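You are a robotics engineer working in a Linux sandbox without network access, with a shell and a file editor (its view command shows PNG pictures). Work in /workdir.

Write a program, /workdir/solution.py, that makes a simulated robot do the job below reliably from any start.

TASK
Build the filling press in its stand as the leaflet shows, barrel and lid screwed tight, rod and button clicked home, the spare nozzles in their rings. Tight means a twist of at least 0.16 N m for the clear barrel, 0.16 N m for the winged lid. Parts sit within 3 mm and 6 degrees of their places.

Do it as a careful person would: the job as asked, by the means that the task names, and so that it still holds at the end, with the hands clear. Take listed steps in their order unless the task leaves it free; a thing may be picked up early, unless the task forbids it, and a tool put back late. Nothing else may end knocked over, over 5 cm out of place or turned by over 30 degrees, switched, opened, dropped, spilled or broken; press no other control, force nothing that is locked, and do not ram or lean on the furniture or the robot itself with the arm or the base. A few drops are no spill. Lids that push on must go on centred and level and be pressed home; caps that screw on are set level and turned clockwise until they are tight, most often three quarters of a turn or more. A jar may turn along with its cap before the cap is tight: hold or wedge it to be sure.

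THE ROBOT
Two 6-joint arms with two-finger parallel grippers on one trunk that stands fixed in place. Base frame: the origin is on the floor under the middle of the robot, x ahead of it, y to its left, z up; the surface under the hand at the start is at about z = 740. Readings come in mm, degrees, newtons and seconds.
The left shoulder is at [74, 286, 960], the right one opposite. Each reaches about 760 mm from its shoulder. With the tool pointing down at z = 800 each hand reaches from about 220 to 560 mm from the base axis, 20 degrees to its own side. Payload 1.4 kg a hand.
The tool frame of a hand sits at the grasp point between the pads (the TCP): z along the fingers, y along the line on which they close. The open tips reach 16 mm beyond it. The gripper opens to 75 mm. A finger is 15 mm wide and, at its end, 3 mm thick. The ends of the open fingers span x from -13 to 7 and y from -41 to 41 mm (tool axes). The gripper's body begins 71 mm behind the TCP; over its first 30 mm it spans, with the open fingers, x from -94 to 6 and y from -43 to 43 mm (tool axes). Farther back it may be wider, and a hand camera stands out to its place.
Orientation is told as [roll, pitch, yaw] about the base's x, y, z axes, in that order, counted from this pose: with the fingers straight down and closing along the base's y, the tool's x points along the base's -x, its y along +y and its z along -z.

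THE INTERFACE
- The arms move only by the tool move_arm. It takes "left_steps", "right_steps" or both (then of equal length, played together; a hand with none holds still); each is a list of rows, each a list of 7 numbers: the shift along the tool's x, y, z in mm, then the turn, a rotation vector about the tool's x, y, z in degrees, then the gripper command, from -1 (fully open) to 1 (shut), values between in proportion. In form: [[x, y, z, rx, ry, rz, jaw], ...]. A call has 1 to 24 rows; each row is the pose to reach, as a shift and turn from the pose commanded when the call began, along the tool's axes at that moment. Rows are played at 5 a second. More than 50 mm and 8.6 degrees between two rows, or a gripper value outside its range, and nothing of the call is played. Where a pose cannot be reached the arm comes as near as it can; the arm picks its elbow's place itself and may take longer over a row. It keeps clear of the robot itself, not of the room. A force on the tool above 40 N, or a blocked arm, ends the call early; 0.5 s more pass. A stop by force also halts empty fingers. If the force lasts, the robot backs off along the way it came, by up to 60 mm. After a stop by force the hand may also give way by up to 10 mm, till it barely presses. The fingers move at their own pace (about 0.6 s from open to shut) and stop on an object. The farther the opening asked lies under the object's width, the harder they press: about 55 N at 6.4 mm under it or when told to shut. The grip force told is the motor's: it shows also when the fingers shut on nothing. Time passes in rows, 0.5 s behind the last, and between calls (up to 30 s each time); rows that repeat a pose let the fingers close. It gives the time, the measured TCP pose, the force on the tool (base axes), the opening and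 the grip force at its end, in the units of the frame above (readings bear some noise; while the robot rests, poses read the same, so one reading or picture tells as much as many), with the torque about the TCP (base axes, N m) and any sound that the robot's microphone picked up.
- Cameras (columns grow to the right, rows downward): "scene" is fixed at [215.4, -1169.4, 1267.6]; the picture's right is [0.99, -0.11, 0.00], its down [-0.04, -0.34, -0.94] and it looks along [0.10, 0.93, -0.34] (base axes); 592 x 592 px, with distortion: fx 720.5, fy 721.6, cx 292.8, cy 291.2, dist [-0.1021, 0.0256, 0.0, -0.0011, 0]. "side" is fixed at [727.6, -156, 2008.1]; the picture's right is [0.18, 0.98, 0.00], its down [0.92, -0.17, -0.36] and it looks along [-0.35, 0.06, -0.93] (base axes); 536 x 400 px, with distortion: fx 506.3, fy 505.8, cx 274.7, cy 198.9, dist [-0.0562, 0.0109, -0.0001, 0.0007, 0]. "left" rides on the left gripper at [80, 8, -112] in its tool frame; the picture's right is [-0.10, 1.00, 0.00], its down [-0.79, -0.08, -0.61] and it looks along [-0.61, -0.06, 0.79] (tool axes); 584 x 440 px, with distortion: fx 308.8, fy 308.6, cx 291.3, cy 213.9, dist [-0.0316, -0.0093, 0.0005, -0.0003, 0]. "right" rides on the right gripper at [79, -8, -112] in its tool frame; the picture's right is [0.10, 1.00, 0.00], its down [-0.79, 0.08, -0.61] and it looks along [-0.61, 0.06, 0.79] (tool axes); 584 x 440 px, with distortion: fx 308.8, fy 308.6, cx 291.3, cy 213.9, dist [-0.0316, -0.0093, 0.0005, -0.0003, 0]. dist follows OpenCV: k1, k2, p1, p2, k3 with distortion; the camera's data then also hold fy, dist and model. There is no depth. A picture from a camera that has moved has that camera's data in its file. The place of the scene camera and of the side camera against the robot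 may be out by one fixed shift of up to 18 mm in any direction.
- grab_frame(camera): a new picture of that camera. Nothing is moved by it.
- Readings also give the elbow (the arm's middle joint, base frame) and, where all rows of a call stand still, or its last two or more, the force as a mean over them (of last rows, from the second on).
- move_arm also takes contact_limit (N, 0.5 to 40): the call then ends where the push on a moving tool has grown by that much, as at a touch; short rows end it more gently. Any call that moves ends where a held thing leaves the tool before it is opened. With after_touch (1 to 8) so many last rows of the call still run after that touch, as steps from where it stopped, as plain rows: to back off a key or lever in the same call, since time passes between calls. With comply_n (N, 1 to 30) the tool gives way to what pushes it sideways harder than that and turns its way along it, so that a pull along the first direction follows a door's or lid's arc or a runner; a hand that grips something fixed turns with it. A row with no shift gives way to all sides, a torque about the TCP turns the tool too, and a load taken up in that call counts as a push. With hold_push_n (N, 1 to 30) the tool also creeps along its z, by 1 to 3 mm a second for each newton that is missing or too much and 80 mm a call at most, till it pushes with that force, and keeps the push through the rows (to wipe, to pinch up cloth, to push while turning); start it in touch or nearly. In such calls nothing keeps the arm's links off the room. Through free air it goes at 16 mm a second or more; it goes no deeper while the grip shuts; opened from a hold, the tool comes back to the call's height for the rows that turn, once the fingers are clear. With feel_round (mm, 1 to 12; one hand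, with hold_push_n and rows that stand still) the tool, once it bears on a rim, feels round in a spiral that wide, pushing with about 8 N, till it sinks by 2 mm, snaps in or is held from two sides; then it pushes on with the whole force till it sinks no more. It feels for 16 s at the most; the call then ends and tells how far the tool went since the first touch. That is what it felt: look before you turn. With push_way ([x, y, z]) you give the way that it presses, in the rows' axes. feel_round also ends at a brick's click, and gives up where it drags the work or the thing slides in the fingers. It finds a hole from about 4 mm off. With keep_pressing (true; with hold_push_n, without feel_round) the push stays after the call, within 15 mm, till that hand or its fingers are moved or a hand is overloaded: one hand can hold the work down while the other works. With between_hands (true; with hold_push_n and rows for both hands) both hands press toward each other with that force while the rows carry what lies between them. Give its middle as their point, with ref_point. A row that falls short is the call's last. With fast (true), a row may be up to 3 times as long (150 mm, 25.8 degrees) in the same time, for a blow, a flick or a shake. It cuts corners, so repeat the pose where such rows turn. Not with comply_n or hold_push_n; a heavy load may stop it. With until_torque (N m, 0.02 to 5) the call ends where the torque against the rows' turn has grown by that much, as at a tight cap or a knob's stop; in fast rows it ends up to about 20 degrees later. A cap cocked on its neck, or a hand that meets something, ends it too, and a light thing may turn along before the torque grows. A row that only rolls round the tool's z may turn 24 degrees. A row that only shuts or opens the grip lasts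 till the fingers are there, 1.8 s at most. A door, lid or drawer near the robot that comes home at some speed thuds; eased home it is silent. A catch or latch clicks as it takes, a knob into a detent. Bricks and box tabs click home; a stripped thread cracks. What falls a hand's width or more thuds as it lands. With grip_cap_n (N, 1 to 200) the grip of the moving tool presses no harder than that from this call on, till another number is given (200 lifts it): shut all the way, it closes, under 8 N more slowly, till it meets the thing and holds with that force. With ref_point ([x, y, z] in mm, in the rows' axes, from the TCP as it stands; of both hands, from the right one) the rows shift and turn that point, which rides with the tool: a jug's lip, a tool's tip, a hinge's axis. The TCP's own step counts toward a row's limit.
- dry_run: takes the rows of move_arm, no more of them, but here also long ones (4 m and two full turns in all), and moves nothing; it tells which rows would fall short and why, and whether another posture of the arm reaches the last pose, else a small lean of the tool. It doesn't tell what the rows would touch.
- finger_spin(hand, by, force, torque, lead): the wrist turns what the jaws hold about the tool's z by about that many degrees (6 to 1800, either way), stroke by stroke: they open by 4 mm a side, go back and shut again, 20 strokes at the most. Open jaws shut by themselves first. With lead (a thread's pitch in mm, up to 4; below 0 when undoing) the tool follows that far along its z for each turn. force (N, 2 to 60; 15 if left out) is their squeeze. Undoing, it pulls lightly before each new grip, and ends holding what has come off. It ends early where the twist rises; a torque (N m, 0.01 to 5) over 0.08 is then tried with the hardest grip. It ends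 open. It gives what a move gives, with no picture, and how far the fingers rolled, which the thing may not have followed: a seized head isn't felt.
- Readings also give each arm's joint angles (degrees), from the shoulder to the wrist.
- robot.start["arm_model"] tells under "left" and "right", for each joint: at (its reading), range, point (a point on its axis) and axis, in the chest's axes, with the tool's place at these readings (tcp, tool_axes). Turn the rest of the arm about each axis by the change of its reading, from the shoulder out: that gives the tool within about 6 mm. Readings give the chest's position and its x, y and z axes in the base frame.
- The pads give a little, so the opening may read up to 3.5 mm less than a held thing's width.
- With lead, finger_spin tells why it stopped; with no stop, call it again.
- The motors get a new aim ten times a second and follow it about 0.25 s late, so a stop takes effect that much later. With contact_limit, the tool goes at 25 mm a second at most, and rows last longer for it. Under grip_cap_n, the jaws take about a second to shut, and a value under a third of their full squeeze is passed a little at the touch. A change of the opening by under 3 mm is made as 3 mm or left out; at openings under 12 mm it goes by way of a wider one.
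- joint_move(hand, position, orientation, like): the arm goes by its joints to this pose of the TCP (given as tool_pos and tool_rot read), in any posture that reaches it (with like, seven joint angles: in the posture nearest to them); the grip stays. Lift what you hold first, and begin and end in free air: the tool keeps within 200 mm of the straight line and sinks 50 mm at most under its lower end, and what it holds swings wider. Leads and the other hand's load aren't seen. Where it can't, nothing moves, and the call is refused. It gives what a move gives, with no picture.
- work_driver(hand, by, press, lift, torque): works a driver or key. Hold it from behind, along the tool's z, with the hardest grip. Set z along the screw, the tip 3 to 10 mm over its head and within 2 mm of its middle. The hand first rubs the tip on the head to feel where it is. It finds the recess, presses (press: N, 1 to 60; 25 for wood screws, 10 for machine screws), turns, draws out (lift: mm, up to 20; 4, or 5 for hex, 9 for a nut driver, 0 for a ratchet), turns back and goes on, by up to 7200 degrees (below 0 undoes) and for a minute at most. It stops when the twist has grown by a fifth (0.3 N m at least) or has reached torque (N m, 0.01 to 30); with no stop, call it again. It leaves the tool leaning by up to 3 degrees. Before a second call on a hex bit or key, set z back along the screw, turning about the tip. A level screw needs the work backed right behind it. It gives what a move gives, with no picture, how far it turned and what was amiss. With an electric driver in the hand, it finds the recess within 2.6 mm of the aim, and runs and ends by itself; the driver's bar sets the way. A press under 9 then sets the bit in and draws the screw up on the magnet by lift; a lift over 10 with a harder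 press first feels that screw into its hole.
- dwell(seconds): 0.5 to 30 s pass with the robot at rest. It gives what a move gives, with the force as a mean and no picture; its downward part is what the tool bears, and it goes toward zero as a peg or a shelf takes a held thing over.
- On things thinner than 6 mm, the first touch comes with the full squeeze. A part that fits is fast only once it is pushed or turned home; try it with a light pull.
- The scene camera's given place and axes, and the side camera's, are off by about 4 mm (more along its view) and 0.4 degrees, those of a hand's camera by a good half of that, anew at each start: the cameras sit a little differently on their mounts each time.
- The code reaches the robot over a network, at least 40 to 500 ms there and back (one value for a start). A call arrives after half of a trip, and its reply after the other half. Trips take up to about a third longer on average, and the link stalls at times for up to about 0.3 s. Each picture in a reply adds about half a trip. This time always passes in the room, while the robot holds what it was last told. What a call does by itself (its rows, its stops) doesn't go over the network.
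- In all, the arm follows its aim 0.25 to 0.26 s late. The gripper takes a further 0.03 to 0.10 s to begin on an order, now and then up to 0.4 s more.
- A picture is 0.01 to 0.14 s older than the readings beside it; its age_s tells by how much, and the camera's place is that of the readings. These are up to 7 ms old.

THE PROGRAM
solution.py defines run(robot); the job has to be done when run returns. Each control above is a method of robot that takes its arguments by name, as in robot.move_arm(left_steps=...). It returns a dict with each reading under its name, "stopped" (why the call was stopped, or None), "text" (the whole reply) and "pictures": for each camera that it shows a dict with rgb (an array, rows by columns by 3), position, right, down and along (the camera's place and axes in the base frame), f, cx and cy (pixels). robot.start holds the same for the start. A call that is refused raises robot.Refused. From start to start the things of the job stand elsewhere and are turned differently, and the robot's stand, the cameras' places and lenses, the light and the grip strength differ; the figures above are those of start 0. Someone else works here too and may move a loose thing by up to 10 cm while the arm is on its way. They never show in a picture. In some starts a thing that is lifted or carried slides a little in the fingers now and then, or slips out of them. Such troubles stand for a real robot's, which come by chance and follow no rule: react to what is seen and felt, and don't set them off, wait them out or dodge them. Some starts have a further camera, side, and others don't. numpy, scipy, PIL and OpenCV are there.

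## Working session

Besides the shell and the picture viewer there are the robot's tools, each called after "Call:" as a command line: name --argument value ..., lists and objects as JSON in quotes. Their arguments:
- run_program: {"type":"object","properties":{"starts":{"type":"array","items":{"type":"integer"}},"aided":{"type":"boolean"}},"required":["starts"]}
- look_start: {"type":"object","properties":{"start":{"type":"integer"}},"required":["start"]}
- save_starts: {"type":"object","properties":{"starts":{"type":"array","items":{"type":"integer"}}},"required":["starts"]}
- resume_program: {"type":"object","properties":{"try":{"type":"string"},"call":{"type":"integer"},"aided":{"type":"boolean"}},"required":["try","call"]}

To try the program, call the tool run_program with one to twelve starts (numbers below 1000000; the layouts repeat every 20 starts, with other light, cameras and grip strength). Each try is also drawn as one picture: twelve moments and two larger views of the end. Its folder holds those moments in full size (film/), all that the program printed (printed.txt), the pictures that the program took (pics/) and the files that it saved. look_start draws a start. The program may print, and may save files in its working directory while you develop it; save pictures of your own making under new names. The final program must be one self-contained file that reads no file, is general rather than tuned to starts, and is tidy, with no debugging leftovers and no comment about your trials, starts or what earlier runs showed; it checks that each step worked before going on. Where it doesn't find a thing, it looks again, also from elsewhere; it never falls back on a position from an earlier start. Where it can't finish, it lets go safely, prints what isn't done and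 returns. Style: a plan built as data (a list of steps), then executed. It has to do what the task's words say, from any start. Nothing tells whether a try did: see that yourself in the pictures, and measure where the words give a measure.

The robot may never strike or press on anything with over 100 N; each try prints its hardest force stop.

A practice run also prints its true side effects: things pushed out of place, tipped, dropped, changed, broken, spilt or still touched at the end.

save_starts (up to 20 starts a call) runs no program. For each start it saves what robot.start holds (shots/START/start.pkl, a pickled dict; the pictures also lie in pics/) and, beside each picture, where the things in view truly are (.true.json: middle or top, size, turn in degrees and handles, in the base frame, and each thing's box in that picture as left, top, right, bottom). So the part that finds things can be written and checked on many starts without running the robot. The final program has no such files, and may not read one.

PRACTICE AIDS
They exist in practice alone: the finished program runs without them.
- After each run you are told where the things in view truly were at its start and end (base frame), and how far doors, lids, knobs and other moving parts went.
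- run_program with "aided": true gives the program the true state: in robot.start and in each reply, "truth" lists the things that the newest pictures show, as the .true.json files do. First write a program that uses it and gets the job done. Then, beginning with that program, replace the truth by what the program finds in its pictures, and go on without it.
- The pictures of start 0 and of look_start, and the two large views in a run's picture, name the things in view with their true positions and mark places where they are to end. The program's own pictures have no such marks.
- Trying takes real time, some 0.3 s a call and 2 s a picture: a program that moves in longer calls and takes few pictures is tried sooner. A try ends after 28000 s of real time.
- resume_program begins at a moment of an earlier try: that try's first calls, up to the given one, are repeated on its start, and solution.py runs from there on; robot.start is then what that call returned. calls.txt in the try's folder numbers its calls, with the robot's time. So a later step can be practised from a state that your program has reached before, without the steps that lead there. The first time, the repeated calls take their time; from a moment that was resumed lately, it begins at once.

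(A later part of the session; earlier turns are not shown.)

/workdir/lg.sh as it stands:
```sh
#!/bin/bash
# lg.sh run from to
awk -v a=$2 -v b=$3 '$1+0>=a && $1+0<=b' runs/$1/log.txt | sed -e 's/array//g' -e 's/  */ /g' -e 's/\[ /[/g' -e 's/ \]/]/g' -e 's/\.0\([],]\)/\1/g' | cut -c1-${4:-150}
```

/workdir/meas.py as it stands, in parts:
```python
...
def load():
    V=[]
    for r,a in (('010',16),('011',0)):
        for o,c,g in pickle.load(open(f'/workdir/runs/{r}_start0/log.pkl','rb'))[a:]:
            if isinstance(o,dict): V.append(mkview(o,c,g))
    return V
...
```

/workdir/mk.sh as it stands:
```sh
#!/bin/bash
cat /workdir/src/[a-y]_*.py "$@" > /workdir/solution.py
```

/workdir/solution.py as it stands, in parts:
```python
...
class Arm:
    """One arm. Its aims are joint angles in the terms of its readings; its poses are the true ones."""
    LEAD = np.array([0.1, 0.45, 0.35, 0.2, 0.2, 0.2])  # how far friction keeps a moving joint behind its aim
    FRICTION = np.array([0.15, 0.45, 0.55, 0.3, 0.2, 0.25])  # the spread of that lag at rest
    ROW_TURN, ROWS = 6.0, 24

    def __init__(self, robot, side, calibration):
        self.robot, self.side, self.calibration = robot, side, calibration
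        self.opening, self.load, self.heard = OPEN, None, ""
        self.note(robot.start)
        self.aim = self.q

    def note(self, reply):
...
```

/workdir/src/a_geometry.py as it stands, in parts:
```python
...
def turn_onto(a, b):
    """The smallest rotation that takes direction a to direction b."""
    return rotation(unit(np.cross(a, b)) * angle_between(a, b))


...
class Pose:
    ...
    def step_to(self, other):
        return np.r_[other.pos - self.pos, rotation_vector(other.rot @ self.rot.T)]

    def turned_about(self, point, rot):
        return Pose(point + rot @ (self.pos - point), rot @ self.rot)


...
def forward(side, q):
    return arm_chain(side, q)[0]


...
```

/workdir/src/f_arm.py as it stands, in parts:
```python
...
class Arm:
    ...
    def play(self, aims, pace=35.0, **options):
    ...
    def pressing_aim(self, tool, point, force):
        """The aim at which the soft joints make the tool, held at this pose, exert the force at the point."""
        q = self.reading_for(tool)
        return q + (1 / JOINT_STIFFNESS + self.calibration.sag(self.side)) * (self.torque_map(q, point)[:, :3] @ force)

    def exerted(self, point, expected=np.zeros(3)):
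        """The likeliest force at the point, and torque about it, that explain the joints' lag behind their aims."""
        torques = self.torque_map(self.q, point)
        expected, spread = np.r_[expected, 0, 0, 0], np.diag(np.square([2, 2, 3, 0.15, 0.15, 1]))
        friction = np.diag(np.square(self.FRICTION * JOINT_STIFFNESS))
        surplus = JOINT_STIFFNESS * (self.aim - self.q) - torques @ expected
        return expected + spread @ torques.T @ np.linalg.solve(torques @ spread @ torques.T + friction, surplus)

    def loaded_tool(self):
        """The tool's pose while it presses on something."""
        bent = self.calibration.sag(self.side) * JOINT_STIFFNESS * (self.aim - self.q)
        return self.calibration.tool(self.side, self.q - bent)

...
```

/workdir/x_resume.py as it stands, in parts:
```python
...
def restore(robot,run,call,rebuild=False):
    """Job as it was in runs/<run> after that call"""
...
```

```bash
cd /workdir && grep -n "=====\|TROUBLE" runs/037_start15/log.txt; ./lg.sh 037_start15 760 890 170
```

```text
13:75 ===== set_in green nozzle
17:82 TROUBLE the fingers missed the green nozzle
24:97 ===== set_in pink nozzle
35:121 ===== set_in ring
49:153 ===== set_in yellow nozzle
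60:179 ===== screw_tight barrel
134:381 ===== try_thread lid
156:425 ===== turn_over barrel
203:543 ===== screw_tight barrel
276:758 ===== try_thread lid
278:758 ===== set_in piston
291:789 ===== click_home rod
306:820 TROUBLE the left arm did not get there: stopped in row 3 (left hand): the arm was blocked; the commanded pose is now the measured one
315:843 TROUBLE the left arm did not get there: stopped in row 2 (left hand): the arm was blocked; the commanded pose is now the measured one
324:866 TROUBLE the left arm did not get there: stopped in row 2 (left hand): the arm was blocked; the commanded pose is now the measured one
333:890 TROUBLE the left arm did not get there: stopped in row 2 (left hand): the arm was blocked; the commanded pose is now the measured one
361:    log("TROUBLE", trouble)
763 measure piston 0.9 264 [-2.25 -0.9 1.52 -0.03 0.04 -5.99]
768 grip [-1.2 0.23 -0.09] [-1.39 0.53 -0.5] 16.0
771 in hand 0.81 228 [-0.96 -0.66 1.64 0.05 0.34 -0.14]
774 in hand 0.87 228 [-0.92 -0.66 1.58 0.07 0.44 -0.22]
774 measure stand 0.86 634 [-1.81 -0.72 1.62 -0.08 -0.07 0.11]
780 over at [0.1 0. 91.3] lean [-0.1 0.] yaw 0.0 F [0.4 -0.2 -0.3]
781 touch at [-0.5 -0.9 79.9] lean [-0.2 0.1] yaw 0.0 F [-0.1 0. 0.2]
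785 down at [-0.5 -1.4 74.7] lean [-0.1 0.1] yaw 0.0 F [0. 0.1 -0.1]
789 measure stand 0.85 676 [-0.32 -1.22 1.55 -0.08 -0.03 0.01]
789 check piston 0.74 167 [0.35 0.02 1.12 -0.57 -0.1 0.2]
789 truth ([578, 7, 812], [801, 824], 29, 0)
789 ===== click_home rod
789 take rod left tilt 45 80 False [323.22 -26.78 743.3] to goal
792 measure rod 0.93 133 [-0.43 -2.23 0.45 -0.09 0.13 6.67]
797 grip [0.11 -0.33 0.52] [0.38 -0.43 0.86] 10.8
800 slid? 0.81 0.78 [0.12 -0.13 13.52 0.86 0.19 -0.29]
800 in hand 0.78 167 [-0.17 -0.01 0.41 -0.1 -0.24 0.41]
803 in hand 0.83 167 [0.51 -0.21 -0.69 -0.1 1.9 0.4]
807 glance 0 80
807 measure stand 0.92 534 [2.43 0.7 2.2 -0.06 -0.01 -0.3]
807 refined 0.75 95 [-0.95 0.32 -0.87]
816 over at [-1.2 -3.9 12.3] lean [-0.8 0.4] yaw 0.0 F [0.2 0.1 0.6]
817 touch at [-0.6 -3.2 1.7] lean [-0.7 0.4] yaw 0.0 F [0.9 -0.1 -0.9]
818 down at [1. -2.3 1.8] lean [0.3 0.1] yaw -0.2 F [-0.1 0.4 -2.8]
819 6 N at [1.6 2. 2.1] lean [-0.2 0.] yaw 0.1 F [-0.2 0. -5.7]
820 >> stopped in row 3 (left hand): the arm was blocked; the commanded pose is now the measured one
820 TROUBLE the left arm did not get there: stopped in row 3 (left hand): the arm was blocked; the commanded pose is now the measured one
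827 stroke left 45 80
834 glance 0 80
834 measure stand 0.88 758 [0.21 -1.95 1.4 0.07 -0.02 0.13]
834 refined 0.74 275 [-0.54 0.53 -0.79]
840 grip [-1.3 -0.05 -1.88] [-1.1 0.15 -1.98] 10.8
841 6 N at [0.8 0.4 0.6] lean [0. -0.2] yaw 0.0 F [0.1 0.1 -5.6]
842 10 N at [0.9 -0.4 1.2] lean [-0.1 -0.1] yaw 0.0 F [-0.3 0. -9.2]
843 >> stopped in row 2 (left hand): the arm was blocked; the commanded pose is now the measured one
843 TROUBLE the left arm did not get there: stopped in row 2 (left hand): the arm was blocked; the commanded pose is now the measured one
850 stroke left 45 80
857 glance 0 80
857 measure stand 0.87 911 [-0.62 0.08 2.2 -0.19 0.04 -0.26]
857 refined 0.71 291 [-0.33 2.04 -0.83]
863 grip [-0.7 -0.35 -0.63] [-0.71 -0.75 -0.72] 10.8
864 6 N at [1.8 -0.8 1.] lean [0. -0.] yaw -0.0 F [-0.3 -0.1 -5.5]
865 10 N at [1.9 -1.3 1.4] lean [0. 0.1] yaw -0.0 F [-0.4 0. -9.2]
866 >> stopped in row 2 (left hand): the arm was blocked; the commanded pose is now the measured one
866 TROUBLE the left arm did not get there: stopped in row 2 (left hand): the arm was blocked; the commanded pose is now the measured one
873 stroke left 45 80
880 glance 0 80
880 measure stand 0.9 920 [-0.01 -0.04 2.05 -0.19 0.03 -0.12]
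880 refined 0.67 291 [-0.2 1.42 -0.56]
887 grip [-0.96 -0.87 0.27] [-1.65 -1.37 0.16] 10.8
888 6 N at [0.1 0.2 1.6] lean [0.1 0.1] yaw -0.1 F [-0.2 -0. -5.6]
889 10 N at [-0.3 -0. 2.1] lean [-0.2 0.2] yaw -0.1 F [-0.4 0.2 -9.4]
890 >> stopped in row 2 (left hand): the arm was blocked; the commanded pose is now the measured one
890 TROUBLE the left arm did not get there: stopped in row 2 (left hand): the arm was blocked; the commanded pose is now the measured one
890 Traceback (most recent call last):
```

```bash
cd /workdir && sed -n '815,823p' runs/037_start15/calls.txt | cut -c1-400; grep -n "JOINT_STIFFNESS =" src/*.py; grep -n "=====\|TROUBLE" runs/037_start13/log.txt; grep -h " N at" runs/03[3-7]*/log.txt | awk '{print $2}' | sort | uniq -c
```

```text
815 1247.0 s move_arm
816 1247.9 s move_arm
817 1249.5 s move_arm
818 1250.5 s move_arm
819 1251.5 s move_arm
820 1253.1 s move_arm
821 1254.1 s move_arm
822 1254.9 s move_arm
823 1256.0 s move_arm
src/a_geometry.py:122:JOINT_STIFFNESS = np.array([80, 80, 80, 10.5, 10.5, 10.5]) * np.pi / 180  # N m per degree
13:75 ===== set_in green nozzle
24:101 ===== set_in pink nozzle
35:123 ===== set_in ring
48:151 ===== set_in yellow nozzle
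59:178 ===== screw_tight barrel
133:394 ===== try_thread lid
161:459 ===== turn_over barrel
221:596 ===== screw_tight barrel
283:809 ===== try_thread lid
285:809 ===== set_in piston
298:838 ===== click_home rod
314:869 TROUBLE the right arm did not get there: stopped in row 3 (right hand): the arm was blocked; the commanded pose is now the measured one
321:888 ===== screw_tight lid
398:1051 TROUBLE the lid does not go into its hole
478:1244 ===== click_home button
     25 10
     15 14
      2 17
     33 6
```

```bash
cd /workdir && cat src/a_geometry.py | sed -n '1,400p' | tail -110; cat x_e1.py; cat t21.py
```

```text
    def __call__(self, points):
        return np.asarray(points, float) @ self.rot.T + self.pos

    def __mul__(self, other):
        return Pose(self(other.pos), self.rot @ other.rot)

    @property
    def inverse(self):
        return Pose(-self.pos @ self.rot, self.rot.T)

    @property
    def axis(self):
        return self.rot[:, 2]

    @property
    def yaw(self):
        return bearing(self.rot[:, 0])

    def shifted(self, shift):
        return Pose(self.pos + shift, self.rot)

    def moved(self, step):
        """Shifted by step[:3] and turned about its own origin by step[3:], in the parent's axes."""
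        return Pose(self.pos + step[:3], rotation(step[3:]) @ self.rot)

    def step_to(self, other):
        return np.r_[other.pos - self.pos, rotation_vector(other.rot @ self.rot.T)]

    def turned_about(self, point, rot):
        return Pose(point + rot @ (self.pos - point), rot @ self.rot)


# ---------------------------------------------------------------- the arm

SIDES = {"left": 1, "right": -1}
TOOL_DOWN = np.diag([-1.0, 1.0, -1.0])
JOINT_MIN = np.array([-148, -88, 22, -88, 2, -118.0])
JOINT_MAX = np.array([173, 118, 175, 88, 178, 118.0])
JOINT_STIFFNESS = np.array([80, 80, 80, 10.5, 10.5, 10.5]) * np.pi / 180  # N m per degree
SHOULDER_OUT, UPPER_ARM, FOREARM, FOREARM_OFFSET, WRIST = 20.0, 264.0, 245.0, 60.0, 74.0
TCP_FROM_WRIST = np.array([44.2, 0, 166.3])
LINK_MASSES = np.array([1.2, 1.0, 0.45, 0.9])


def arm_base(side):
    return np.array([60.0, 300.0 * SIDES[side], 960.0])


def read_pose(reply, side):
    turn = Rotation.from_euler("xyz", reply[f"{side}_tool_rot"], degrees=True).as_matrix()
    return Pose(reply[f"{side}_tool_pos"], turn @ TOOL_DOWN)


def tool_axes(heading, tilt):
    """Fingers closing level, tilted from straight down toward the heading, the camera behind them."""
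    return turn_z(heading) @ turn_y(-tilt) @ TOOL_DOWN


def arm_chain(side, q):
    """The tool's pose, and a point and the direction of each joint's axis."""
    s = SIDES[side]
    rot = turn_z(-s * q[0])
    points, axes = [arm_base(side), arm_base(side) + rot[:, 0] * SHOULDER_OUT], [-s * Z]
    for angle, link in zip(q[1:4], ([0, 0, UPPER_ARM], [-FOREARM_OFFSET, 0, FOREARM], [0, 0, WRIST])):
        rot = rot @ turn_y(angle)
        axes.append(rot[:, 1])
        points.append(points[-1] + rot @ link)
    axes.append(-s * rot[:, 0])
    rot = rot @ turn_x(-s * (q[4] - 90)) @ turn_z(-s * q[5])
    axes.append(-s * rot[:, 2])
    points.append(points[-1])
    return Pose(points[-1] + rot @ TCP_FROM_WRIST, rot), np.array(points), np.array(axes)


def forward(side, q):
    return arm_chain(side, q)[0]


def inverse(side, tool):
    """The joint angles for a tool pose, or for a stack of them; beyond reach the elbow comes out straight."""
    s = SIDES[side]
    wx, wy, wz = np.moveaxis(tool.pos - tool.rot @ TCP_FROM_WRIST - arm_base(side), -1, 0)
    swing = np.arctan2(wy, wx)
    (xx, xy, xz), (yx, yy, yz), (_, _, zz) = np.moveaxis(tool.rot, (-2, -1), (0, 1))
    cos, sin = np.cos(swing), np.sin(swing)
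    pitch = np.arctan2(cos * xz + sin * yz, zz) % (2 * np.pi)
    out = np.hypot(wx, wy) - SHOULDER_OUT - WRIST * np.sin(pitch)
    up = wz - WRIST * np.cos(pitch)
    fore = np.hypot(FOREARM, FOREARM_OFFSET)
    bend = np.arccos(np.clip((out ** 2 + up ** 2 - UPPER_ARM ** 2 - fore ** 2) / (2 * UPPER_ARM * fore), -1, 1))
    shoulder = np.arctan2(out, up) - np.arctan2(fore * np.sin(bend), UPPER_ARM + fore * np.cos(bend))
    elbow = bend + np.arctan2(FOREARM_OFFSET, FOREARM)
    sideways = np.arcsin(np.clip(sin * xz - cos * yz, -1, 1))
    roll = np.arctan2(cos * yx - sin * xx, cos * yy - sin * xy)
    return np.degrees(np.stack([-s * swing, shoulder, elbow, pitch - shoulder - elbow, np.pi / 2 - s * sideways, -s * roll], -1))


def weight_torques(side, q):
    """What the arm's own weight loads each joint with."""
    tool, points, axes = arm_chain(side, q)
    centres = np.r_[(points[1:4] + points[2:5]) / 2, [points[4] + tool.axis * 50]]
    carried = np.arange(6)[:, None] <= [1, 2, 3, 5]
    arms = ((centres - points[:, None]) * (LINK_MASSES * carried)[..., None]).sum(1)
    return (np.cross(arms, -9.81e-3 * Z) * axes).sum(1)


def joint_margins(q):
    return np.minimum(q - JOINT_MIN, JOINT_MAX - q)


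def run(robot):
    cal=Calibration(robot.start); arm=Arm(robot,'left',cal); arm.aim=inverse('left',Pose([330,280,960],tool_axes(0,0))); arm.take_aim()
    arm.opening=47; arm.open_to(47)
    origin=forward('left',arm.aim).inverse; out=[]
    for y,z,tilt,h in itertools.product((60,200,250,300,350),(775,830),(-45,-30,-15,0,20,40),(-90,-60,-30,0,30,60,90)):
        A=tool_axes(h,tilt); rows=[]
        for x in (340,130):
            s=origin*Pose([x,y,z],A); rows.append([*s.pos,*rotation_vector(s.rot),1-2*47/75])
        try: r=robot.dry_run(left_steps=np.array(rows).tolist())['text']
        except robot.Refused as e: r='REFUSED '+str(e)
        out.append((y,z,tilt,h,r))
    pickle.dump(out,open('dry.pkl','wb'))
    print(out[0],out[100])
from surv import *
import dev
def state(run,call=None):
    d='runs/'+run
    if call is None: call=max(int(os.path.basename(f)[2:-4]) for f in glob.glob(d+'/st*.pkl'))
    V,start,T=pickle.load(open(sorted(glob.glob(d+'/s[0-9]*.pkl'),key=lambda f:int(os.path.basename(f)[1:-4]))[0],'rb'))
    class R: pass
    r=R(); r.start=start; dev.log=lambda *a,**k:None
    j=Job(r); S=pickle.load(open(f'{d}/st{call}.pkl','rb')); P=lambda p:p and Pose(*p)
    j.calibration.values=S['values']
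    for n,p in S['poses'].items(): j.things[n].pose=P(p)
    j.seated.update({j.things[n]:P(p) for n,p in S['seated'].items()})
    j.things['barrel'].top_known=S['top']
    for s,(aim,op,load) in S['arms'].items():
        a=j.arms[s]; a.aim=a.q=aim; a.opening=a.width=op
        if load: t=j.things[load[0]]; a.load=Load(t,t.holds[load[1]] if isinstance(load[1],int) else Hold(*load[1]),P(load[2]),P(load[2])); a.width=a.load.hold.width
    j.space.leaflets=[Hull(c) for c in S['leaflets']]; j.space.known_table=Hull(S['table']); j.space.note_table()
    return j
def why(j,name):
    t=j.things[name]; site=Site(t.pose); print(name,t.pose(t.shape.centre),round(angle_between(t.pose.axis,Z)))
    for arm in j.arms.values():
      for hold in t.holds:
        spins=hold.spins if abs(site.pose.axis[2])>0.9 else (0,180)
        tools=site.pose*grasp_poses(hold,spins)
        for spare in (True,False):
            r=np.maximum(reach_effort(arm,tools,spare),reach_effort(arm,tools.shifted(Z*50),spare)); ok=np.isfinite(r)
            if ok.any():
                for play in (20,10):
                    gap=clearance(Pose(tools.pos[ok],tools.rot[ok]),hand_balls(hold.width+play),j.space.obstacles(arm,(t,)),True)
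                    k=np.nonzero(ok)[0][gap.argmax()]
                    print(' ',arm.side,hold.fingertips,'spare',spare,'play',play,'reach',ok.sum(),'best gap %.1f'%gap.max(),'tilt',TILTS[k//len(spins)],'spin',spins[k%len(spins)])
if __name__=='__main__':
    j=state(sys.argv[1])
    for n in sys.argv[2:]: why(j,n.replace('_',' '))
```

```bash
cd /workdir && cat > x_e1.py <<'EOF'
def run(robot):
    j=restore(robot,'037_start15',819); arm=j.arms['left']
    part = arm.loaded_tool() * arm.load.pose
    tool = arm.loaded_tool().turned_about(part.pos, turn_onto(part.axis, Z))
    def aim(f): return arm.pressing_aim(tool, part.pos, -Z * f)
    def show(tag):
        print(tag, forward('left',arm.q).step_to(forward('left',arm.aim)).round(1), (arm.aim-arm.q).round(1), arm.exerted(part.pos,-Z*10)[:3].round(1), arm.reply['left_ft_force'], arm.heard, arm.reply['stopped'])
    for f in (6,10,14,17,24): print(f, forward('left',arm.q).step_to(forward('left',aim(f))).round(1))
    show('start')
    for f in (8,10,12,14,17,20,24):
        try: arm.play([aim(f)],pace=50)
        except Trouble as t: print(t)
        show(f)
        if arm.clicked: break
    try: arm.play([aim(3)],pace=50)
    except Trouble as t: print(t)
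    show('back')
EOF
./mk.sh x_job.py x_resume.py x_e1.py
```

```text
(no output)
```

Call:
resume_program --try "037_start15" --call 819 --aided true

```text
start 15: the program ran to its end; ended at 1258 s after 5 calls; force stops 0; side effects: fp rod is still touched; picture: runs/038_start15/film.png
truly, at the start (base frame, mm): press stand middle [575.0, -33.0, 765.0], turned -94.0 degrees; nozzle ring middle [496.0, 125.0, 747.0], turned 52.0 degrees; pink nozzle middle [485.0, -50.0, 759.0], turned 117.0 degrees; yellow nozzle middle [486.0, 232.0, 759.0], turned 22.0 degrees; green nozzle middle [432.0, -94.0, 759.0], turned 22.0 degrees; piston middle [357.0, -110.0, 751.0], turned 56.0 degrees; clear barrel middle [609.0, -234.0, 760.0], turned -49.0 degrees; plunger rod middle [322.0, -29.0, 798.0], turned -83.0 degrees; winged lid middle [389.0, -245.0, 751.0], turned -76.0 degrees; thumb button middle [439.0, 7.0, 752.0], turned 168.0 degrees; crank handle middle [297.0, 410.0, 756.0], turned -90.0 degrees; rubber chuck middle [297.0, 475.0, 750.0], turned -90.0 degrees; small wheel middle [377.0, 475.0, 754.0], turned -90.0 degrees; green felt pen middle [397.0, 364.0, 758.0], turned -90.0 degrees; pen rest middle [397.0, 359.0, 749.0], turned -90.0 degrees; drive wheel middle [352.0, 570.0, 753.0], turned -90.0 degrees
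truly, at the end (base frame, mm): press stand middle [575.0, -33.0, 765.0], turned -94.0 degrees; nozzle ring middle [577.0, 7.0, 792.0], turned 26.0 degrees; pink nozzle middle [570.0, -94.0, 779.0], turned 142.0 degrees; yellow nozzle middle [576.0, 7.0, 782.0], turned -49.0 degrees; green nozzle middle [573.0, -51.0, 779.0], turned 10.0 degrees; piston middle [576.0, 8.0, 813.0], turned 27.0 degrees; clear barrel middle [577.0, 7.0, 837.0], turned 117.0 degrees; plunger rod middle [574.0, 9.0, 867.0], turned -74.0 degrees; winged lid middle [515.0, 178.0, 751.0], turned -31.0 degrees; thumb button middle [439.0, 7.0, 752.0], turned 168.0 degrees; leaflet middle [784.0, -103.0, 873.0], turned -87.0 degrees; drying block middle [313.0, 37.0, 756.0], turned -83.0 degrees; purple pen holder middle [540.0, 365.0, 782.0], turned -90.0 degrees; thumb nut middle [472.0, 370.0, 747.0], turned -90.0 degrees; green felt pen middle [397.0, 364.0, 758.0], turned -90.0 degrees; pen rest middle [397.0, 359.0, 749.0], turned -90.0 degrees
6 [-25.9  14.6 -44.8   4.3   8.2   0.2]
10 [-46.6  25.8 -72.9   7.4  13.9   0.3]
14 [-68.8  37.9 -98.2  10.5  19.5   0.4]
17 [ -86.4   47.4 -115.1   12.9   23.7    0.5]
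24 [-129.5   70.7 -147.5   18.3   33.6    0.5]
start [-26.6  13.5 -45.3   4.3   8.2   0.1] [0.1 2.6 1.5 5.2 0.2 0.1] [ 0.1 -0.2 -6.6] [1.7, -1.0, 6.8]  None
8 [-35.8  19.8 -58.    5.6  11.    0.1] [-0.1  3.4  2.   6.9  0.   0. ] [ 0.   0.3 -8.1] [0.2, 0.3, 8.0]  None
10 [-46.4  25.  -71.2   7.1  13.7   0.1] [-0.1  4.2  2.5  8.7  0.1 -0.1] [-0.1  0.3 -9.9] [2.4, -1.3, 10.6]  None
the left arm did not get there: stopped in row 1 (left hand): the arm was blocked; the commanded pose is now the measured one
12 [0. 0. 0. 0. 0. 0.] [0. 0. 0. 0. 0. 0.] [ 0.5 -0.3 -1.3] [0.3, 0.1, -0.2]  stopped in row 1 (left hand): the arm was blocked; the commanded pose is now the measured one
the left arm did not get there: stopped in row 4 (left hand): the arm was blocked; the commanded pose is now the measured one
14 [0. 0. 0. 0. 0. 0.] [0. 0. 0. 0. 0. 0.] [ 0.5 -0.3 -1.3] [-0.4, 0.7, 1.1] snap stopped in row 4 (left hand): the arm was blocked; the commanded pose is now the measured one
back [-13.2   6.2 -21.6   1.8   4.1  -0.1] [-0.   1.   0.9  2.5 -0.3  0.1] [ 0.2 -0.  -3.5] [-2.2, 2.2, 1.9] snap None
```

```bash
cd /workdir && cat > x_e1.py <<'EOF'
def run(robot):
    j=restore(robot,'037_start15',819); arm=j.arms['left']
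    part = arm.loaded_tool() * arm.load.pose
    tool = arm.loaded_tool().turned_about(part.pos, turn_onto(part.axis, Z))
    def aim(f): return arm.pressing_aim(tool, part.pos, -Z * f)
    def show(tag):
        print(tag, arm.reply['time_s'], (arm.aim-arm.q).round(1), arm.exerted(part.pos,-Z*10)[:3].round(1), arm.reply['left_ft_force'], arm.heard, arm.reply['stopped'])
    show('start')
    for fs in ([10,14,14,14,14,14,14,14,14],[4,8,12,16,20,24,24,24,24,24,24],[4,8,12,16,20,16,12,8,4],[4,8,12,16,20,24,20,16,12,8,4],[4,8,12,16,20,24,28,32,32,32,32]):
        try: arm.play([aim(f) for f in fs],pace=50)
        except Trouble as t: pass
        show(fs); arm.heard=''
    try: arm.play([aim(3)],pace=50)
    except Trouble as t: print(t)
    show('back')
EOF
./mk.sh x_job.py x_resume.py x_e1.py; sed -i 's/ROW_TURN, ROWS = 6.0/ROW_TURN, ROWS = 8.0/' solution.py
```

```text
(no output)
```

Call:
resume_program --try "037_start15" --call 819

```text
start 15: the program ran to its end; ended at 1267 s after 6 calls; force stops 0; side effects: fp rod is still touched; picture: runs/039_start15/film.png
truly, at the start (base frame, mm): press stand middle [575.0, -33.0, 765.0], turned -94.0 degrees; nozzle ring middle [496.0, 125.0, 747.0], turned 52.0 degrees; pink nozzle middle [485.0, -50.0, 759.0], turned 117.0 degrees; yellow nozzle middle [486.0, 232.0, 759.0], turned 22.0 degrees; green nozzle middle [432.0, -94.0, 759.0], turned 22.0 degrees; piston middle [357.0, -110.0, 751.0], turned 56.0 degrees; clear barrel middle [609.0, -234.0, 760.0], turned -49.0 degrees; plunger rod middle [322.0, -29.0, 798.0], turned -83.0 degrees; winged lid middle [389.0, -245.0, 751.0], turned -76.0 degrees; thumb button middle [439.0, 7.0, 752.0], turned 168.0 degrees; crank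 handle middle [297.0, 410.0, 756.0], turned -90.0 degrees; rubber chuck middle [297.0, 475.0, 750.0], turned -90.0 degrees; small wheel middle [377.0, 475.0, 754.0], turned -90.0 degrees; green felt pen middle [397.0, 364.0, 758.0], turned -90.0 degrees; pen rest middle [397.0, 359.0, 749.0], turned -90.0 degrees; drive wheel middle [352.0, 570.0, 753.0], turned -90.0 degrees
truly, at the end (base frame, mm): press stand middle [575.0, -33.0, 765.0], turned -94.0 degrees; nozzle ring middle [577.0, 8.0, 791.0], turned 26.0 degrees; pink nozzle middle [570.0, -94.0, 779.0], turned 142.0 degrees; yellow nozzle middle [577.0, 7.0, 782.0], turned -49.0 degrees; green nozzle middle [573.0, -51.0, 779.0], turned 10.0 degrees; piston middle [577.0, 8.0, 812.0], turned 24.0 degrees; clear barrel middle [577.0, 8.0, 837.0], turned 117.0 degrees; plunger rod middle [576.0, 8.0, 867.0], turned -75.0 degrees; winged lid middle [515.0, 178.0, 751.0], turned -31.0 degrees; thumb button middle [439.0, 7.0, 752.0], turned 168.0 degrees; leaflet middle [784.0, -103.0, 873.0], turned -87.0 degrees; drying block middle [313.0, 37.0, 756.0], turned -83.0 degrees; purple pen holder middle [540.0, 365.0, 782.0], turned -90.0 degrees; thumb nut middle [472.0, 370.0, 747.0], turned -90.0 degrees; green felt pen middle [397.0, 364.0, 758.0], turned -90.0 degrees; pen rest middle [397.0, 359.0, 749.0], turned -90.0 degrees
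start 1251.5 [0.1 2.6 1.5 5.2 0.2 0.1] [ 0.1 -0.2 -6.6] [1.7, -1.0, 6.8]  None
[10, 14, 14, 14, 14, 14, 14, 14, 14] 1255.1 [0. 0. 0. 0. 0. 0.] [ 0.5 -0.3 -1.3] [1.0, 0.0, -0.8] snap stopped in row 9 (left hand): the arm was blocked; the commanded pose is now the measured one
[4, 8, 12, 16, 20, 24, 24, 24, 24, 24, 24] 1258.4 [0. 0. 0. 0. 0. 0.] [ 0.5 -0.3 -1.3] [-4.7, 1.9, 2.9]  stopped in row 11 (left hand): the arm was blocked; the commanded pose is now the measured one
[4, 8, 12, 16, 20, 16, 12, 8, 4] 1260.8 [ 0.1  1.4  1.   3.9 -0.1  0.1] [-0.4 -0.1 -4.1] [3.0, -1.6, 5.9]  None
[4, 8, 12, 16, 20, 24, 20, 16, 12, 8, 4] 1263.5 [0.1 1.2 1.5 3.3 0.  0.1] [-0.2 -0.2 -4. ] [-5.8, 2.4, 3.6]  None
[4, 8, 12, 16, 20, 24, 28, 32, 32, 32, 32] 1265.9 [0. 0. 0. 0. 0. 0.] [ 0.5 -0.3 -1.3] [-11.5, 5.1, 5.9]  stopped in row 9 (left hand): the arm was blocked; the commanded pose is now the measured one
back 1266.6 [ 0.   0.5  1.6  2.4 -0.4 -0.1] [-0.1  0.  -2.9] [6.2, -3.4, 3.5]  None
```

```bash
cd /workdir && ./lg.sh 037_start13 888 1100 150
```

```text
888 measure stand 0.72 545 [-1.74 1.03 0.56 0.08 0.01 -0.21]
888 check rod 0.75 162 [-0.87 -0.04 -0.42 0.3 0.57 -4.53]
888 truth ([573, -16, 867], [813, 921], -115, 0)
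888 ===== screw_tight lid
888 take lid left tilt 45 3.5 False [400.24 -225.05 740.] to goal
893 measure lid 0.82 339 [0.63 0.15 -0.09 -0.02 0.15 0.14]
901 grip [1.64 1.23 -1.53] [1.53 2.43 -2.5] 47.9
904 in hand 0.84 303 [0.27 0.22 -0.83 0.23 -0.05 -0.53]
907 in hand 0.86 304 [0.28 0.28 -0.93 0.21 -0.22 -0.5]
911 glance 0 120
911 measure stand 0.89 612 [1.62 0.29 2.79 -0.13 0.07 -0.63]
911 refined 0.71 273 [-0.54 1.53 -1.79]
921 over at [1.2 -1.4 35.6] lean [0.2 0.1] yaw 14.9 F [-1. -0.6 0.6]
922 touch at [-3.2 -5.5 33.5] lean [-0.9 1.1] yaw 14.9 F [-0.3 -0.9 -1.3]
923 rocked at [-2.9 -8. 33.9] lean [-0.4 1.3] yaw 14.9 F [-1.7 -0.7 -2.3]
924 rocked at [5.3 3.9 10.4] lean [2.7 -1.9] yaw 14.7 F [-1.1 -0.3 0.1]
924 over at [5.3 3.9 10.4] lean [2.7 -1.9] yaw 14.7 F [-1.1 -0.3 0.1]
925 touch at [6.3 2.9 10.4] lean [0.7 -0.6] yaw 14.6 F [-1. -0.4 1.6]
925 over at [6.3 2.9 10.4] lean [0.7 -0.6] yaw 14.6 F [-1. -0.4 1.6]
926 touch at [2.7 -0.5 10.4] lean [-0.5 0.8] yaw 14.8 F [-0.5 -0.2 0.1]
927 rocked at [2.4 -1.1 10.6] lean [0.1 1.4] yaw 14.4 F [-1.3 -0.5 -2.7]
928 rocked at [3.9 -1.6 11.1] lean [0.1 1.3] yaw 14.7 F [-1.2 -0.7 -2.8]
929 rocked at [3.7 1.2 10.7] lean [0.4 0.8] yaw 14.6 F [-0.5 -0.5 -2.9]
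934 in hand 0.87 302 [0.35 0.34 -0.99 0.13 -0.68 -0.34]
938 glance 0 120
938 measure stand 0.9 591 [1.14 1.08 2.4 -0.18 0.06 0.33]
938 refined 0.74 268 [-1.16 -0.63 -0.76]
946 over at [-1.2 -2.9 36.6] lean [0. -0.1] yaw 15.1 F [-0.5 -0.3 0.5]
947 touch at [-0.9 -3.2 24.2] lean [0.2 -0.3] yaw 15.1 F [-0.3 -0.5 0.2]
947 over at [-0.9 -3.2 24.2] lean [0.2 -0.3] yaw 15.1 F [-0.3 -0.5 0.2]
948 touch at [-0.3 -4.5 16.4] lean [0.1 -0.2] yaw 15.1 F [-0.2 -0.1 0.5]
948 over at [-0.3 -4.5 16.4] lean [0.1 -0.2] yaw 15.1 F [-0.2 -0.1 0.5]
949 touch at [-3.4 -8. 10.9] lean [-0.7 0.8] yaw 15.0 F [0.5 -0.3 -1.5]
950 rocked at [-3.6 -6.9 10.] lean [0.1 0.6] yaw 14.6 F [-0.5 -0.2 -2.5]
951 rocked at [-3.4 -6.6 10.8] lean [0.4 1.5] yaw 14.5 F [-0.7 -0.7 -3.]
952 rocked at [-3.2 -6.3 11.3] lean [-0.1 1.] yaw 14.6 F [-0.5 -0.2 -3.]
956 in hand 0.87 303 [0.34 0.34 -0.95 0.25 -0.52 -0.24]
960 glance 0 120
960 measure stand 0.88 619 [0.55 0.18 1.87 -0.19 0.06 -0.25]
960 refined 0.78 278 [-1.75 -1.83 -0.43]
970 over at [3.4 -0.4 37.] lean [0.2 -0.2] yaw 15.0 F [-0.5 -0.9 0.5]
971 touch at [-0.1 -3.1 33.5] lean [-0.8 0.7] yaw 15.0 F [-0.6 -0.7 -0.3]
972 rocked at [-0.8 -3.5 33.7] lean [-0.7 1.1] yaw 14.7 F [-1.5 -0.2 -2.7]
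973 rocked at [-1.4 -4.6 32.8] lean [-0.6 1.2] yaw 15.1 F [-1.7 0. -2.3]
974 rocked at [-2.4 -5.2 33.] lean [-0.8 1.4] yaw 14.6 F [-1.9 -0.2 -2.3]
978 in hand 0.87 303 [0.33 0.3 -0.94 0.25 -0.69 -0.25]
982 glance 0 120
982 measure stand 0.87 616 [-0.25 -0.02 1.55 -0.19 0.07 0.02]
982 refined 0.72 278 [-1.87 -2.2 -0.3]
992 over at [2. -2. 36.3] lean [0.1 -0.2] yaw 15.1 F [-0.7 -0.7 0.6]
993 touch at [1.5 -1.8 23.4] lean [0.3 -0.4] yaw 15.0 F [-0.4 -0.8 0.]
993 over at [1.5 -1.8 23.4] lean [0.3 -0.4] yaw 15.0 F [-0.4 -0.8 0.]
994 touch at [1. -4.5 18.7] lean [-0.2 0.1] yaw 14.8 F [-0.4 -0.3 0.4]
999 over at [1. -5. 10.1] lean [0.5 -0.5] yaw 14.8 F [-0.7 -0. 1.4]
1000 touch at [-0.9 -7.6 10.] lean [-0.4 0.3] yaw 14.9 F [-0.1 -0.4 0.1]
1001 rocked at [-1.9 -7. 10.8] lean [0. 0.9] yaw 14.7 F [-0.4 -0.3 -2.9]
1002 rocked at [-0.7 -7.2 10.3] lean [0.6 1.2] yaw 14.7 F [-0.7 -0.9 -2.8]
1003 rocked at [-1.1 -5.6 10.9] lean [0.7 1.2] yaw 14.6 F [-0.3 -0.8 -3.1]
1007 in hand 0.87 304 [0.45 0.37 -1.05 0.25 -0.44 -0.17]
1011 glance 0 120
1011 measure stand 0.89 614 [-0.82 -0.75 2.29 -0.15 0.11 0.12]
1011 refined 0.76 267 [-0.77 -0.45 -0.48]
1021 over at [-2.3 -5.8 37.3] lean [0.1 -0.] yaw 15.1 F [-0.6 -0.8 0.5]
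1022 touch at [-1.9 -4.7 26.1] lean [0.3 -0.1] yaw 15.0 F [-0.4 -0.8 0.2]
1022 over at [-1.9 -4.7 26.1] lean [0.3 -0.1] yaw 15.0 F [-0.4 -0.8 0.2]
1023 touch at [-0. -5.4 15.1] lean [0.2 -0.1] yaw 15.1 F [-0.2 -0.4 -0.3]
1023 over at [-0. -5.4 15.1] lean [0.2 -0.1] yaw 15.1 F [-0.2 -0.4 -0.3]
1024 touch at [-1.3 -7.3 10.2] lean [-0.2 0.5] yaw 15.1 F [0.9 -0.7 -1.7]
1025 rocked at [-1.5 -7.4 10.5] lean [0.6 0.9] yaw 14.6 F [-0.3 -1.1 -3.]
1026 rocked at [-3.4 -5.4 10.6] lean [0.4 0.8] yaw 14.4 F [-0.1 -0.3 -3.]
1027 rocked at [-0.4 -6.3 10.2] lean [0.3 0.5] yaw 14.9 F [-0.1 -0.6 -3.1]
1031 in hand 0.87 304 [0.47 0.36 -1.07 0.23 -0.28 -0.21]
1035 glance 0 120
1035 measure stand 0.88 594 [-0.16 0.4 2.49 -0.15 0.11 -0.08]
1035 refined 0.74 266 [-1.17 -0.77 -0.67]
1045 over at [5.6 1.1 35.8] lean [0.1 -0.2] yaw 15.2 F [-0.8 -0.7 0.7]
1046 touch at [0.2 -2.7 32.3] lean [-1.3 1.1] yaw 15.1 F [-1.2 -0.2 -0.3]
1047 rocked at [0.1 -2. 32.5] lean [-0.6 1.] yaw 14.8 F [-1.3 -0.2 -2.5]
1048 rocked at [2. -1.9 33.3] lean [-0.5 1.2] yaw 15.1 F [-1.4 -0.5 -2.9]
1049 rocked at [0.8 -1.1 33.7] lean [-0.7 1.] yaw 14.9 F [-1.2 -0. -2.7]
1051 TROUBLE the lid does not go into its hole
1057 in hand 0.88 304 [0.51 0.35 -1.1 0.24 -0.41 -0.29]
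1061 glance 0 120
1061 measure stand 0.91 618 [0.54 0.36 2.39 -0.12 0.09 0.11]
1061 refined 0.76 269 [-1.58 -1.51 -0.56]
1071 over at [-0.6 1.3 36.4] lean [0.2 -0.2] yaw 14.8 F [-0.1 0.4 0.8]
1072 touch at [-2.5 -3.3 33.3] lean [-1. 1.1] yaw 15.0 F [-0. -0. -1.4]
1073 rocked at [5.5 5.7 11.4] lean [2.5 -2.2] yaw 15.0 F [-0.4 0.1 -0.4]
1073 over at [5.5 5.7 11.4] lean [2.5 -2.2] yaw 15.0 F [-0.4 0.1 -0.4]
1074 touch at [6.2 5.7 12.5] lean [0.6 -0.6] yaw 15.0 F [-0.3 -0.1 1.1]
1074 over at [6.2 5.7 12.5] lean [0.6 -0.6] yaw 15.0 F [-0.3 -0.1 1.1]
1075 touch at [5. 4.5 9.5] lean [-0.3 0.4] yaw 15.1 F [0.1 -0.1 -0.2]
1076 rocked at [4.1 4.5 10.2] lean [-0.1 0.4] yaw 15.1 F [0.1 0.1 -3.2]
1077 rocked at [2.8 6.3 10.8] lean [-0.2 0.6] yaw 14.5 F [-0. 0.4 -3.3]
1078 rocked at [6.6 5.2 11.1] lean [0.1 0.3] yaw 15.2 F [0.1 -0.3 -3.5]
1082 in hand 0.85 303 [0.45 0.3 -1.04 0.27 -0.65 -0.27]
1086 glance 0 120
1086 measure stand 0.89 637 [0.52 -0.81 1.41 -0.18 0.09 -0.24]
1086 refined 0.76 275 [-1.38 -1.08 -0.65]
1092 over at [-2.7 -2.1 38.5] lean [-0.1 0.3] yaw 15.0 F [0.1 -0. -0.4]
1093 touch at [-0.4 -0.3 23.4] lean [0.3 -0.6] yaw 15.1 F [0.7 -0.2 -0.8]
1093 over at [-0.4 -0.3 23.4] lean [0.3 -0.6] yaw 15.1 F [0.7 -0.2 -0.8]
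1094 touch at [0.1 0.8 15.8] lean [0.5 -0.3] yaw 14.9 F [0.1 0. 0.5]
1094 over at [0.1 0.8 15.8] lean [0.5 -0.3] yaw 14.9 F [0.1 0. 0.5]
1095 touch at [-1.6 -1. 10.5] lean [-0.3 0.4] yaw 14.9 F [0.5 -0.5 -1.1]
1096 rocked at [-0.9 0.7 6.8] lean [0.2 0.2] yaw 14.9 F [-0.4 0.2 -2.6]
1097 down at [-1.2 0.7 7.1] lean [0.1 0.2] yaw 14.9 F [-0.1 -0.2 -3.]
1098 turned 40 left 680 [0.22]
```

```bash
cd /workdir && ./lg.sh 037_start12 150 215 170 | grep -B8 -A12 TROUBLE; ./lg.sh 037_start15 75 97 170; grep -B7 -A22 TROUBLE runs/037_start9/log.txt | cut -c1-170;  grep -B7 -A12 TROUBLE runs/037_start19/log.txt | cut -c1-170
```

```text
75 survey 24
75 find stand [0.83 0.51 0.] (([577.3 , -47.34, 763.5]), 0) ([575, -33, 765], [740, 790], -94, 0)
75 find block [0.86 0.66 0.62] (([316.85, 38.55, 756.]), 0) ([314, 36, 756], [740, 772], -83, 0)
75 find ring [0.95 0.73 0.42] (([501.61, 123.52, 747.5]), 0) ([496, 125, 747], [740, 755], 52, 0)
75 find lid [0.84 0.36 0.] (([387.27, -246.34, 751.5]), 0) ([389, -245, 751], [740, 763], -76, 0)
75 find button [0.92 0.58 0.53] (([442.47, 6.07, 751.5]), 1) ([439, 7, 752], [740, 765], 168, 0)
75 find piston [0.79 0.76 0.61] (([357.15, -109.44, 751.35]), 0) ([357, -110, 751], [740, 763], 56, 0)
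75 find barrel [0.81 0.52 0.52] (([609.46, -238.34, 760.55]), 90) ([609, -234, 760], [740, 781], -49, 90)
75 find green nozzle [0.92 0.34 0.] (([433.76, -94.42, 759.]), 0) ([432, -94, 759], [740, 778], 22, 0)
75 find pink nozzle [0.92 0.5 0.33] (([487.35, -51.24, 759.]), 0) ([485, -50, 759], [740, 778], 117, 0)
75 find yellow nozzle [0.94 0.48 0.35] (([493.3 , 231.59, 759.]), 0) ([486, 232, 759], [740, 778], 22, 0)
75 find rod [0.84 0.7 0.63] (([323.86, -27.61, 797.29]), 1) ([322, -29, 798], [744, 852], -83, 0)
75 ===== set_in green nozzle
75 take green nozzle right tilt 30 26.5 False [433.37 -94.65 740.] to goal
78 measure green nozzle 0.85 169 [0.25 1.7 0.1 0.07 0.03 6.]
82 grip [0.3 0.12 0.38] [0.09 0.12 0.19] 32.0
82 TROUBLE the fingers missed the green nozzle
88 in hand 0.78 147 [1.52 0.81 -0.06 0.12 0.57 -0.29]
88 measure stand 0.89 285 [-0.77 -0.68 2.28 0.07 0.13 0.05]
93 down at [0.3 -1.4 0.7] lean [-0.4 -0.2] yaw -0.1 F [0.9 0.2 -1.7]
97 measure stand 0.91 275 [-0.62 1.06 2.72 0.12 0.16 0.06]
97 check green nozzle 0.83 140 [0.13 0.24 0.24 0.24 -0.28 -0.31]
97 truth ([574, -51, 779], [760, 798], 10, 0)
97 ===== set_in pink nozzle
97 take pink nozzle right tilt 22 26.5 False [486.61 -51.48 740.] to goal
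608   measure stand 0.83 1052 [-0.08  0.61  1.94  0.07  0.11  0.06]
608   check piston 0.69 282 [ 0.39 -0.57  0.52 -0.33  0.06 -0.52]
608 truth ([490.0, 134.0, 812.0], [801.0, 824.0], -37.0, 0)
608 ===== click_home rod
608 take rod left tilt 15 80 False [288.46 146.21 742.83] to goal
611   measure rod 0.73 174 [ 0.11 -0.88  0.55  0.03  0.    5.98]
617   grip [ 0.27 -0.71 -0.  ] [-0.23 -1.08  0.1 ] 10.4
620 TROUBLE the rod is not in the fingers as it should be
644   locate rod 6
644   find rod [0.85 0.67 0.55] (array([290.27, 144.83, 798.15]), 7) ([302.0, 149.0, 798.0], [743.0, 853.0], -88.0, 6)
644 take rod left tilt 15 80 False [285.5  148.92 744.52] to goal
648   measure rod 0.81 172 [-0.45 -0.32 -0.32 -0.02  0.04  0.94]
651   grip [-0.81  0.47 -0.56] [-1.3   1.07 -1.45] 10.8
654   in hand 0.86 158 [-0.29  0.39 -0.02 -0.13 -0.24  0.14]
657    slid? 0.78 0.87 [ 0.02  0.37 14.29  0.39  0.55 -0.08]
657   in hand 0.87 157 [-0.52  0.2  -0.18 -0.03 -0.49  0.03]
657   measure stand 0.85 960 [0.66 1.23 1.69 0.01 0.14 0.21]
660    over at [ 0.1 -0.7 15.8] lean [-0.   0.1] yaw -0.1 F [0.2 0.2 0.2]
661    touch at [-0.1 -1.   3.5] lean [-0.1  0. ] yaw -0.1 F [-0.   0.2 -1. ]
662    down at [ 0.3 -0.7  1.8] lean [ 0.2 -0. ] yaw -0.1 F [-0.2  0.2 -2.5]
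663    6 N at [-0.   0.5  1.7] lean [-0.1  0.2] yaw -0.0 F [-0.2  0.1 -5.5]
664    10 N at [0.5 0.4 1.5] lean [0.1 0.1] yaw 0.1 F [-0.2 -0.1 -8.9]
665    >> heard: snap
665    14 N at [-0.3 -0.   0.7] lean [0.  0.1] yaw 0.1 F [ -0.2  -0.  -11.8]
671   measure stand 0.83 1030 [-0.16 -0.83  1.39  0.07  0.1  -0.05]
671   check rod 0.81 175 [-0.61 -0.09  0.18 -0.25  0.16 -2.78]
671 truth ([489.0, 134.0, 867.0], [813.0, 921.0], -55.0, 0)
671 ===== screw_tight lid
671 take lid left tilt 15 3.5 False [475.38 249.55 740.  ] to goal
674   measure lid 0.85 365 [-0.51 -0.08 -2.02  0.01  0.07 -0.04]
173 ===== screw_tight barrel
173 take barrel right tilt 60 70 False [ 431.74 -256.93  760.55] ('relay', array([425., 100., 740.]), np.True_)
177   measure barrel 0.69 372 [-1.16  1.26 -0.54  0.02  0.03 -0.24]
183   grip [ 0.29 -0.33  0.09] [1.85 0.09 0.99] 40.1
186    wider 0.6 0.61 [ 1.49 -0.09 -3.27  0.02  2.26 -0.09]
186   in hand 0.61 320 [ 0.12 -0.44 -0.66  0.04  0.13 -0.3 ]
187    >> stopped in row 4 (right hand): the held thing left the tool; the commanded pose is now the measured one
187 TROUBLE the right arm did not get there: stopped in row 4 (right hand): the held thing left the tool; the commanded pose is now the measured one
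209   locate barrel 6
209   find barrel [0.85 0.59 0.43] (array([ 428.88, -226.93,  760.55]), 90) ([450.0, -219.0, 761.0], [732.0, 789.0], 56.0, 90)
209 take barrel left tilt -45 70 False [ 469.39 -256.24  760.55] ('relay', array([375., 225., 740.]), np.True_)
214   measure barrel 0.58 372 [-0.57  1.68 -0.08  0.19  0.26  0.02]
219   grip [0.04 0.05 0.4 ] [-1.03  2.01 -1.21] 39.8
222    wider 0.68 0.67 [ 0.16  1.35 -2.   -0.12  0.41 -0.23]
222   in hand 0.67 362 [-0.25  1.36 -1.63 -0.09  0.23 -0.38]
225    slid? 0.53 0.48 [ 0.35  2.43 -8.75  1.77  0.24 -0.43]
225    wider 0.82 0.53 [ 1.71 -0.49 13.32 -0.76  5.63  1.37]
225   in hand 0.82 369 [ 1.46  0.87 11.68 -0.87  5.86  0.99]
227   put down [ 1.97  0.16  2.43 -0.14 -0.44 -0.12]
229 take barrel left tilt 15 70 False [377.32 225.05 740.  ] to goal
```

```bash
cd /workdir && grep -B6 -A14 TROUBLE runs/037_start12/log.txt | cut -c1-260; grep -rh "grip_force" runs/*/printed.txt | head -3; python3 - <<'EOF'
import pickle
s=pickle.load(open('shots/0/start.pkl','rb')); print([k for k in s.keys()])
EOF
```

```text
148   measure stand 0.8 364 [-0.23 -0.8   2.66 -0.07  0.07 -0.2 ]
148   check ring 0.91 342 [ 0.15 -0.05 -0.46 -0.19  0.55 -0.03]
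148 truth ([480.0, 116.0, 791.0], [784.0, 799.0], 159.0, 0)
148 ===== set_in yellow nozzle
148 take yellow nozzle left tilt 0 26.5 False [223.68 304.42 740.  ] to goal
149    >> left hand out of reach, approached as far as the arm can: row 14 (row 14: the arm would meet the robot's body; short by 4.0 mm and 0.0 degrees)
149 TROUBLE the left arm did not get there: out of reach
153 take yellow nozzle left tilt -15 26.5 False [223.68 304.42 740.  ] to goal
156   measure yellow nozzle 0.91 150 [ 0.32 -0.05  2.11 -0.02 -0.01 -0.  ]
161   grip [-0.15 -0.07 -0.24] [-0.2  -0.55 -0.27] 27.0
164   in hand 0.88 126 [-0.8   0.42 -0.15 -0.11  0.1  -0.12]
168   in hand 0.94 126 [-0.47  0.19 -0.49  0.11  0.2   0.12]
168   measure stand 0.85 833 [ 0.44 -0.79  1.46 -0.01  0.06 -0.22]
173    down at [ 1.2  0.5 16.2] lean [ 0.1 -0.2] yaw 0.1 F [ 0.1 -0.1 -1.1]
177   measure stand 0.84 941 [ 0.12  0.03  2.03 -0.02  0.09  0.19]
177   check yellow nozzle 0.91 152 [ 0.03  0.06  1.51 -0.22  0.84  0.13]
177 truth ([480.0, 116.0, 782.0], [763.0, 801.0], -123.0, 0)
177 ===== screw_tight barrel
177 take barrel right tilt 52 70 False [ 402.81 -112.64  760.55] ('relay', array([400.,   0., 740.]), np.True_)
181   measure barrel 0.58 372 [-1.18  0.45  0.4   0.18  0.05 -0.27]
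185   grip [-0.23  0.59  0.14] [-0.31  0.79 -0.16] 40.3
left_grip_force: 0.1
right_grip_force: 0.1
dict_keys(['stopped', 'text', 'time_s', 'left_tool_pos', 'left_tool_rot', 'left_ft_force', 'left_torque', 'left_grip_width', 'left_grip_force', 'left_joint angles', 'left_elbow', 'right_tool_pos', 'right_tool_rot', 'right_ft_force', 'right_torque', 'right_grip_width', 'right_grip_force', 'right_joint angles', 'right_elbow', "left joints allow a turn about the tool's z of", 'chest position', 'chest axes', 'truth', 'pictures']) []
['stopped', 'text', 'time_s', 'left_tool_pos', 'left_tool_rot', 'left_ft_force', 'left_torque', 'left_grip_width', 'left_grip_force', 'left_joint angles', 'left_elbow', 'right_tool_pos', 'right_tool_rot', 'right_ft_force', 'right_torque', 'right_grip_width', 'right_grip_force', 'right_joint angles', 'right_elbow', 'chest position', 'chest axes', 'pictures', 'arm_model']
```

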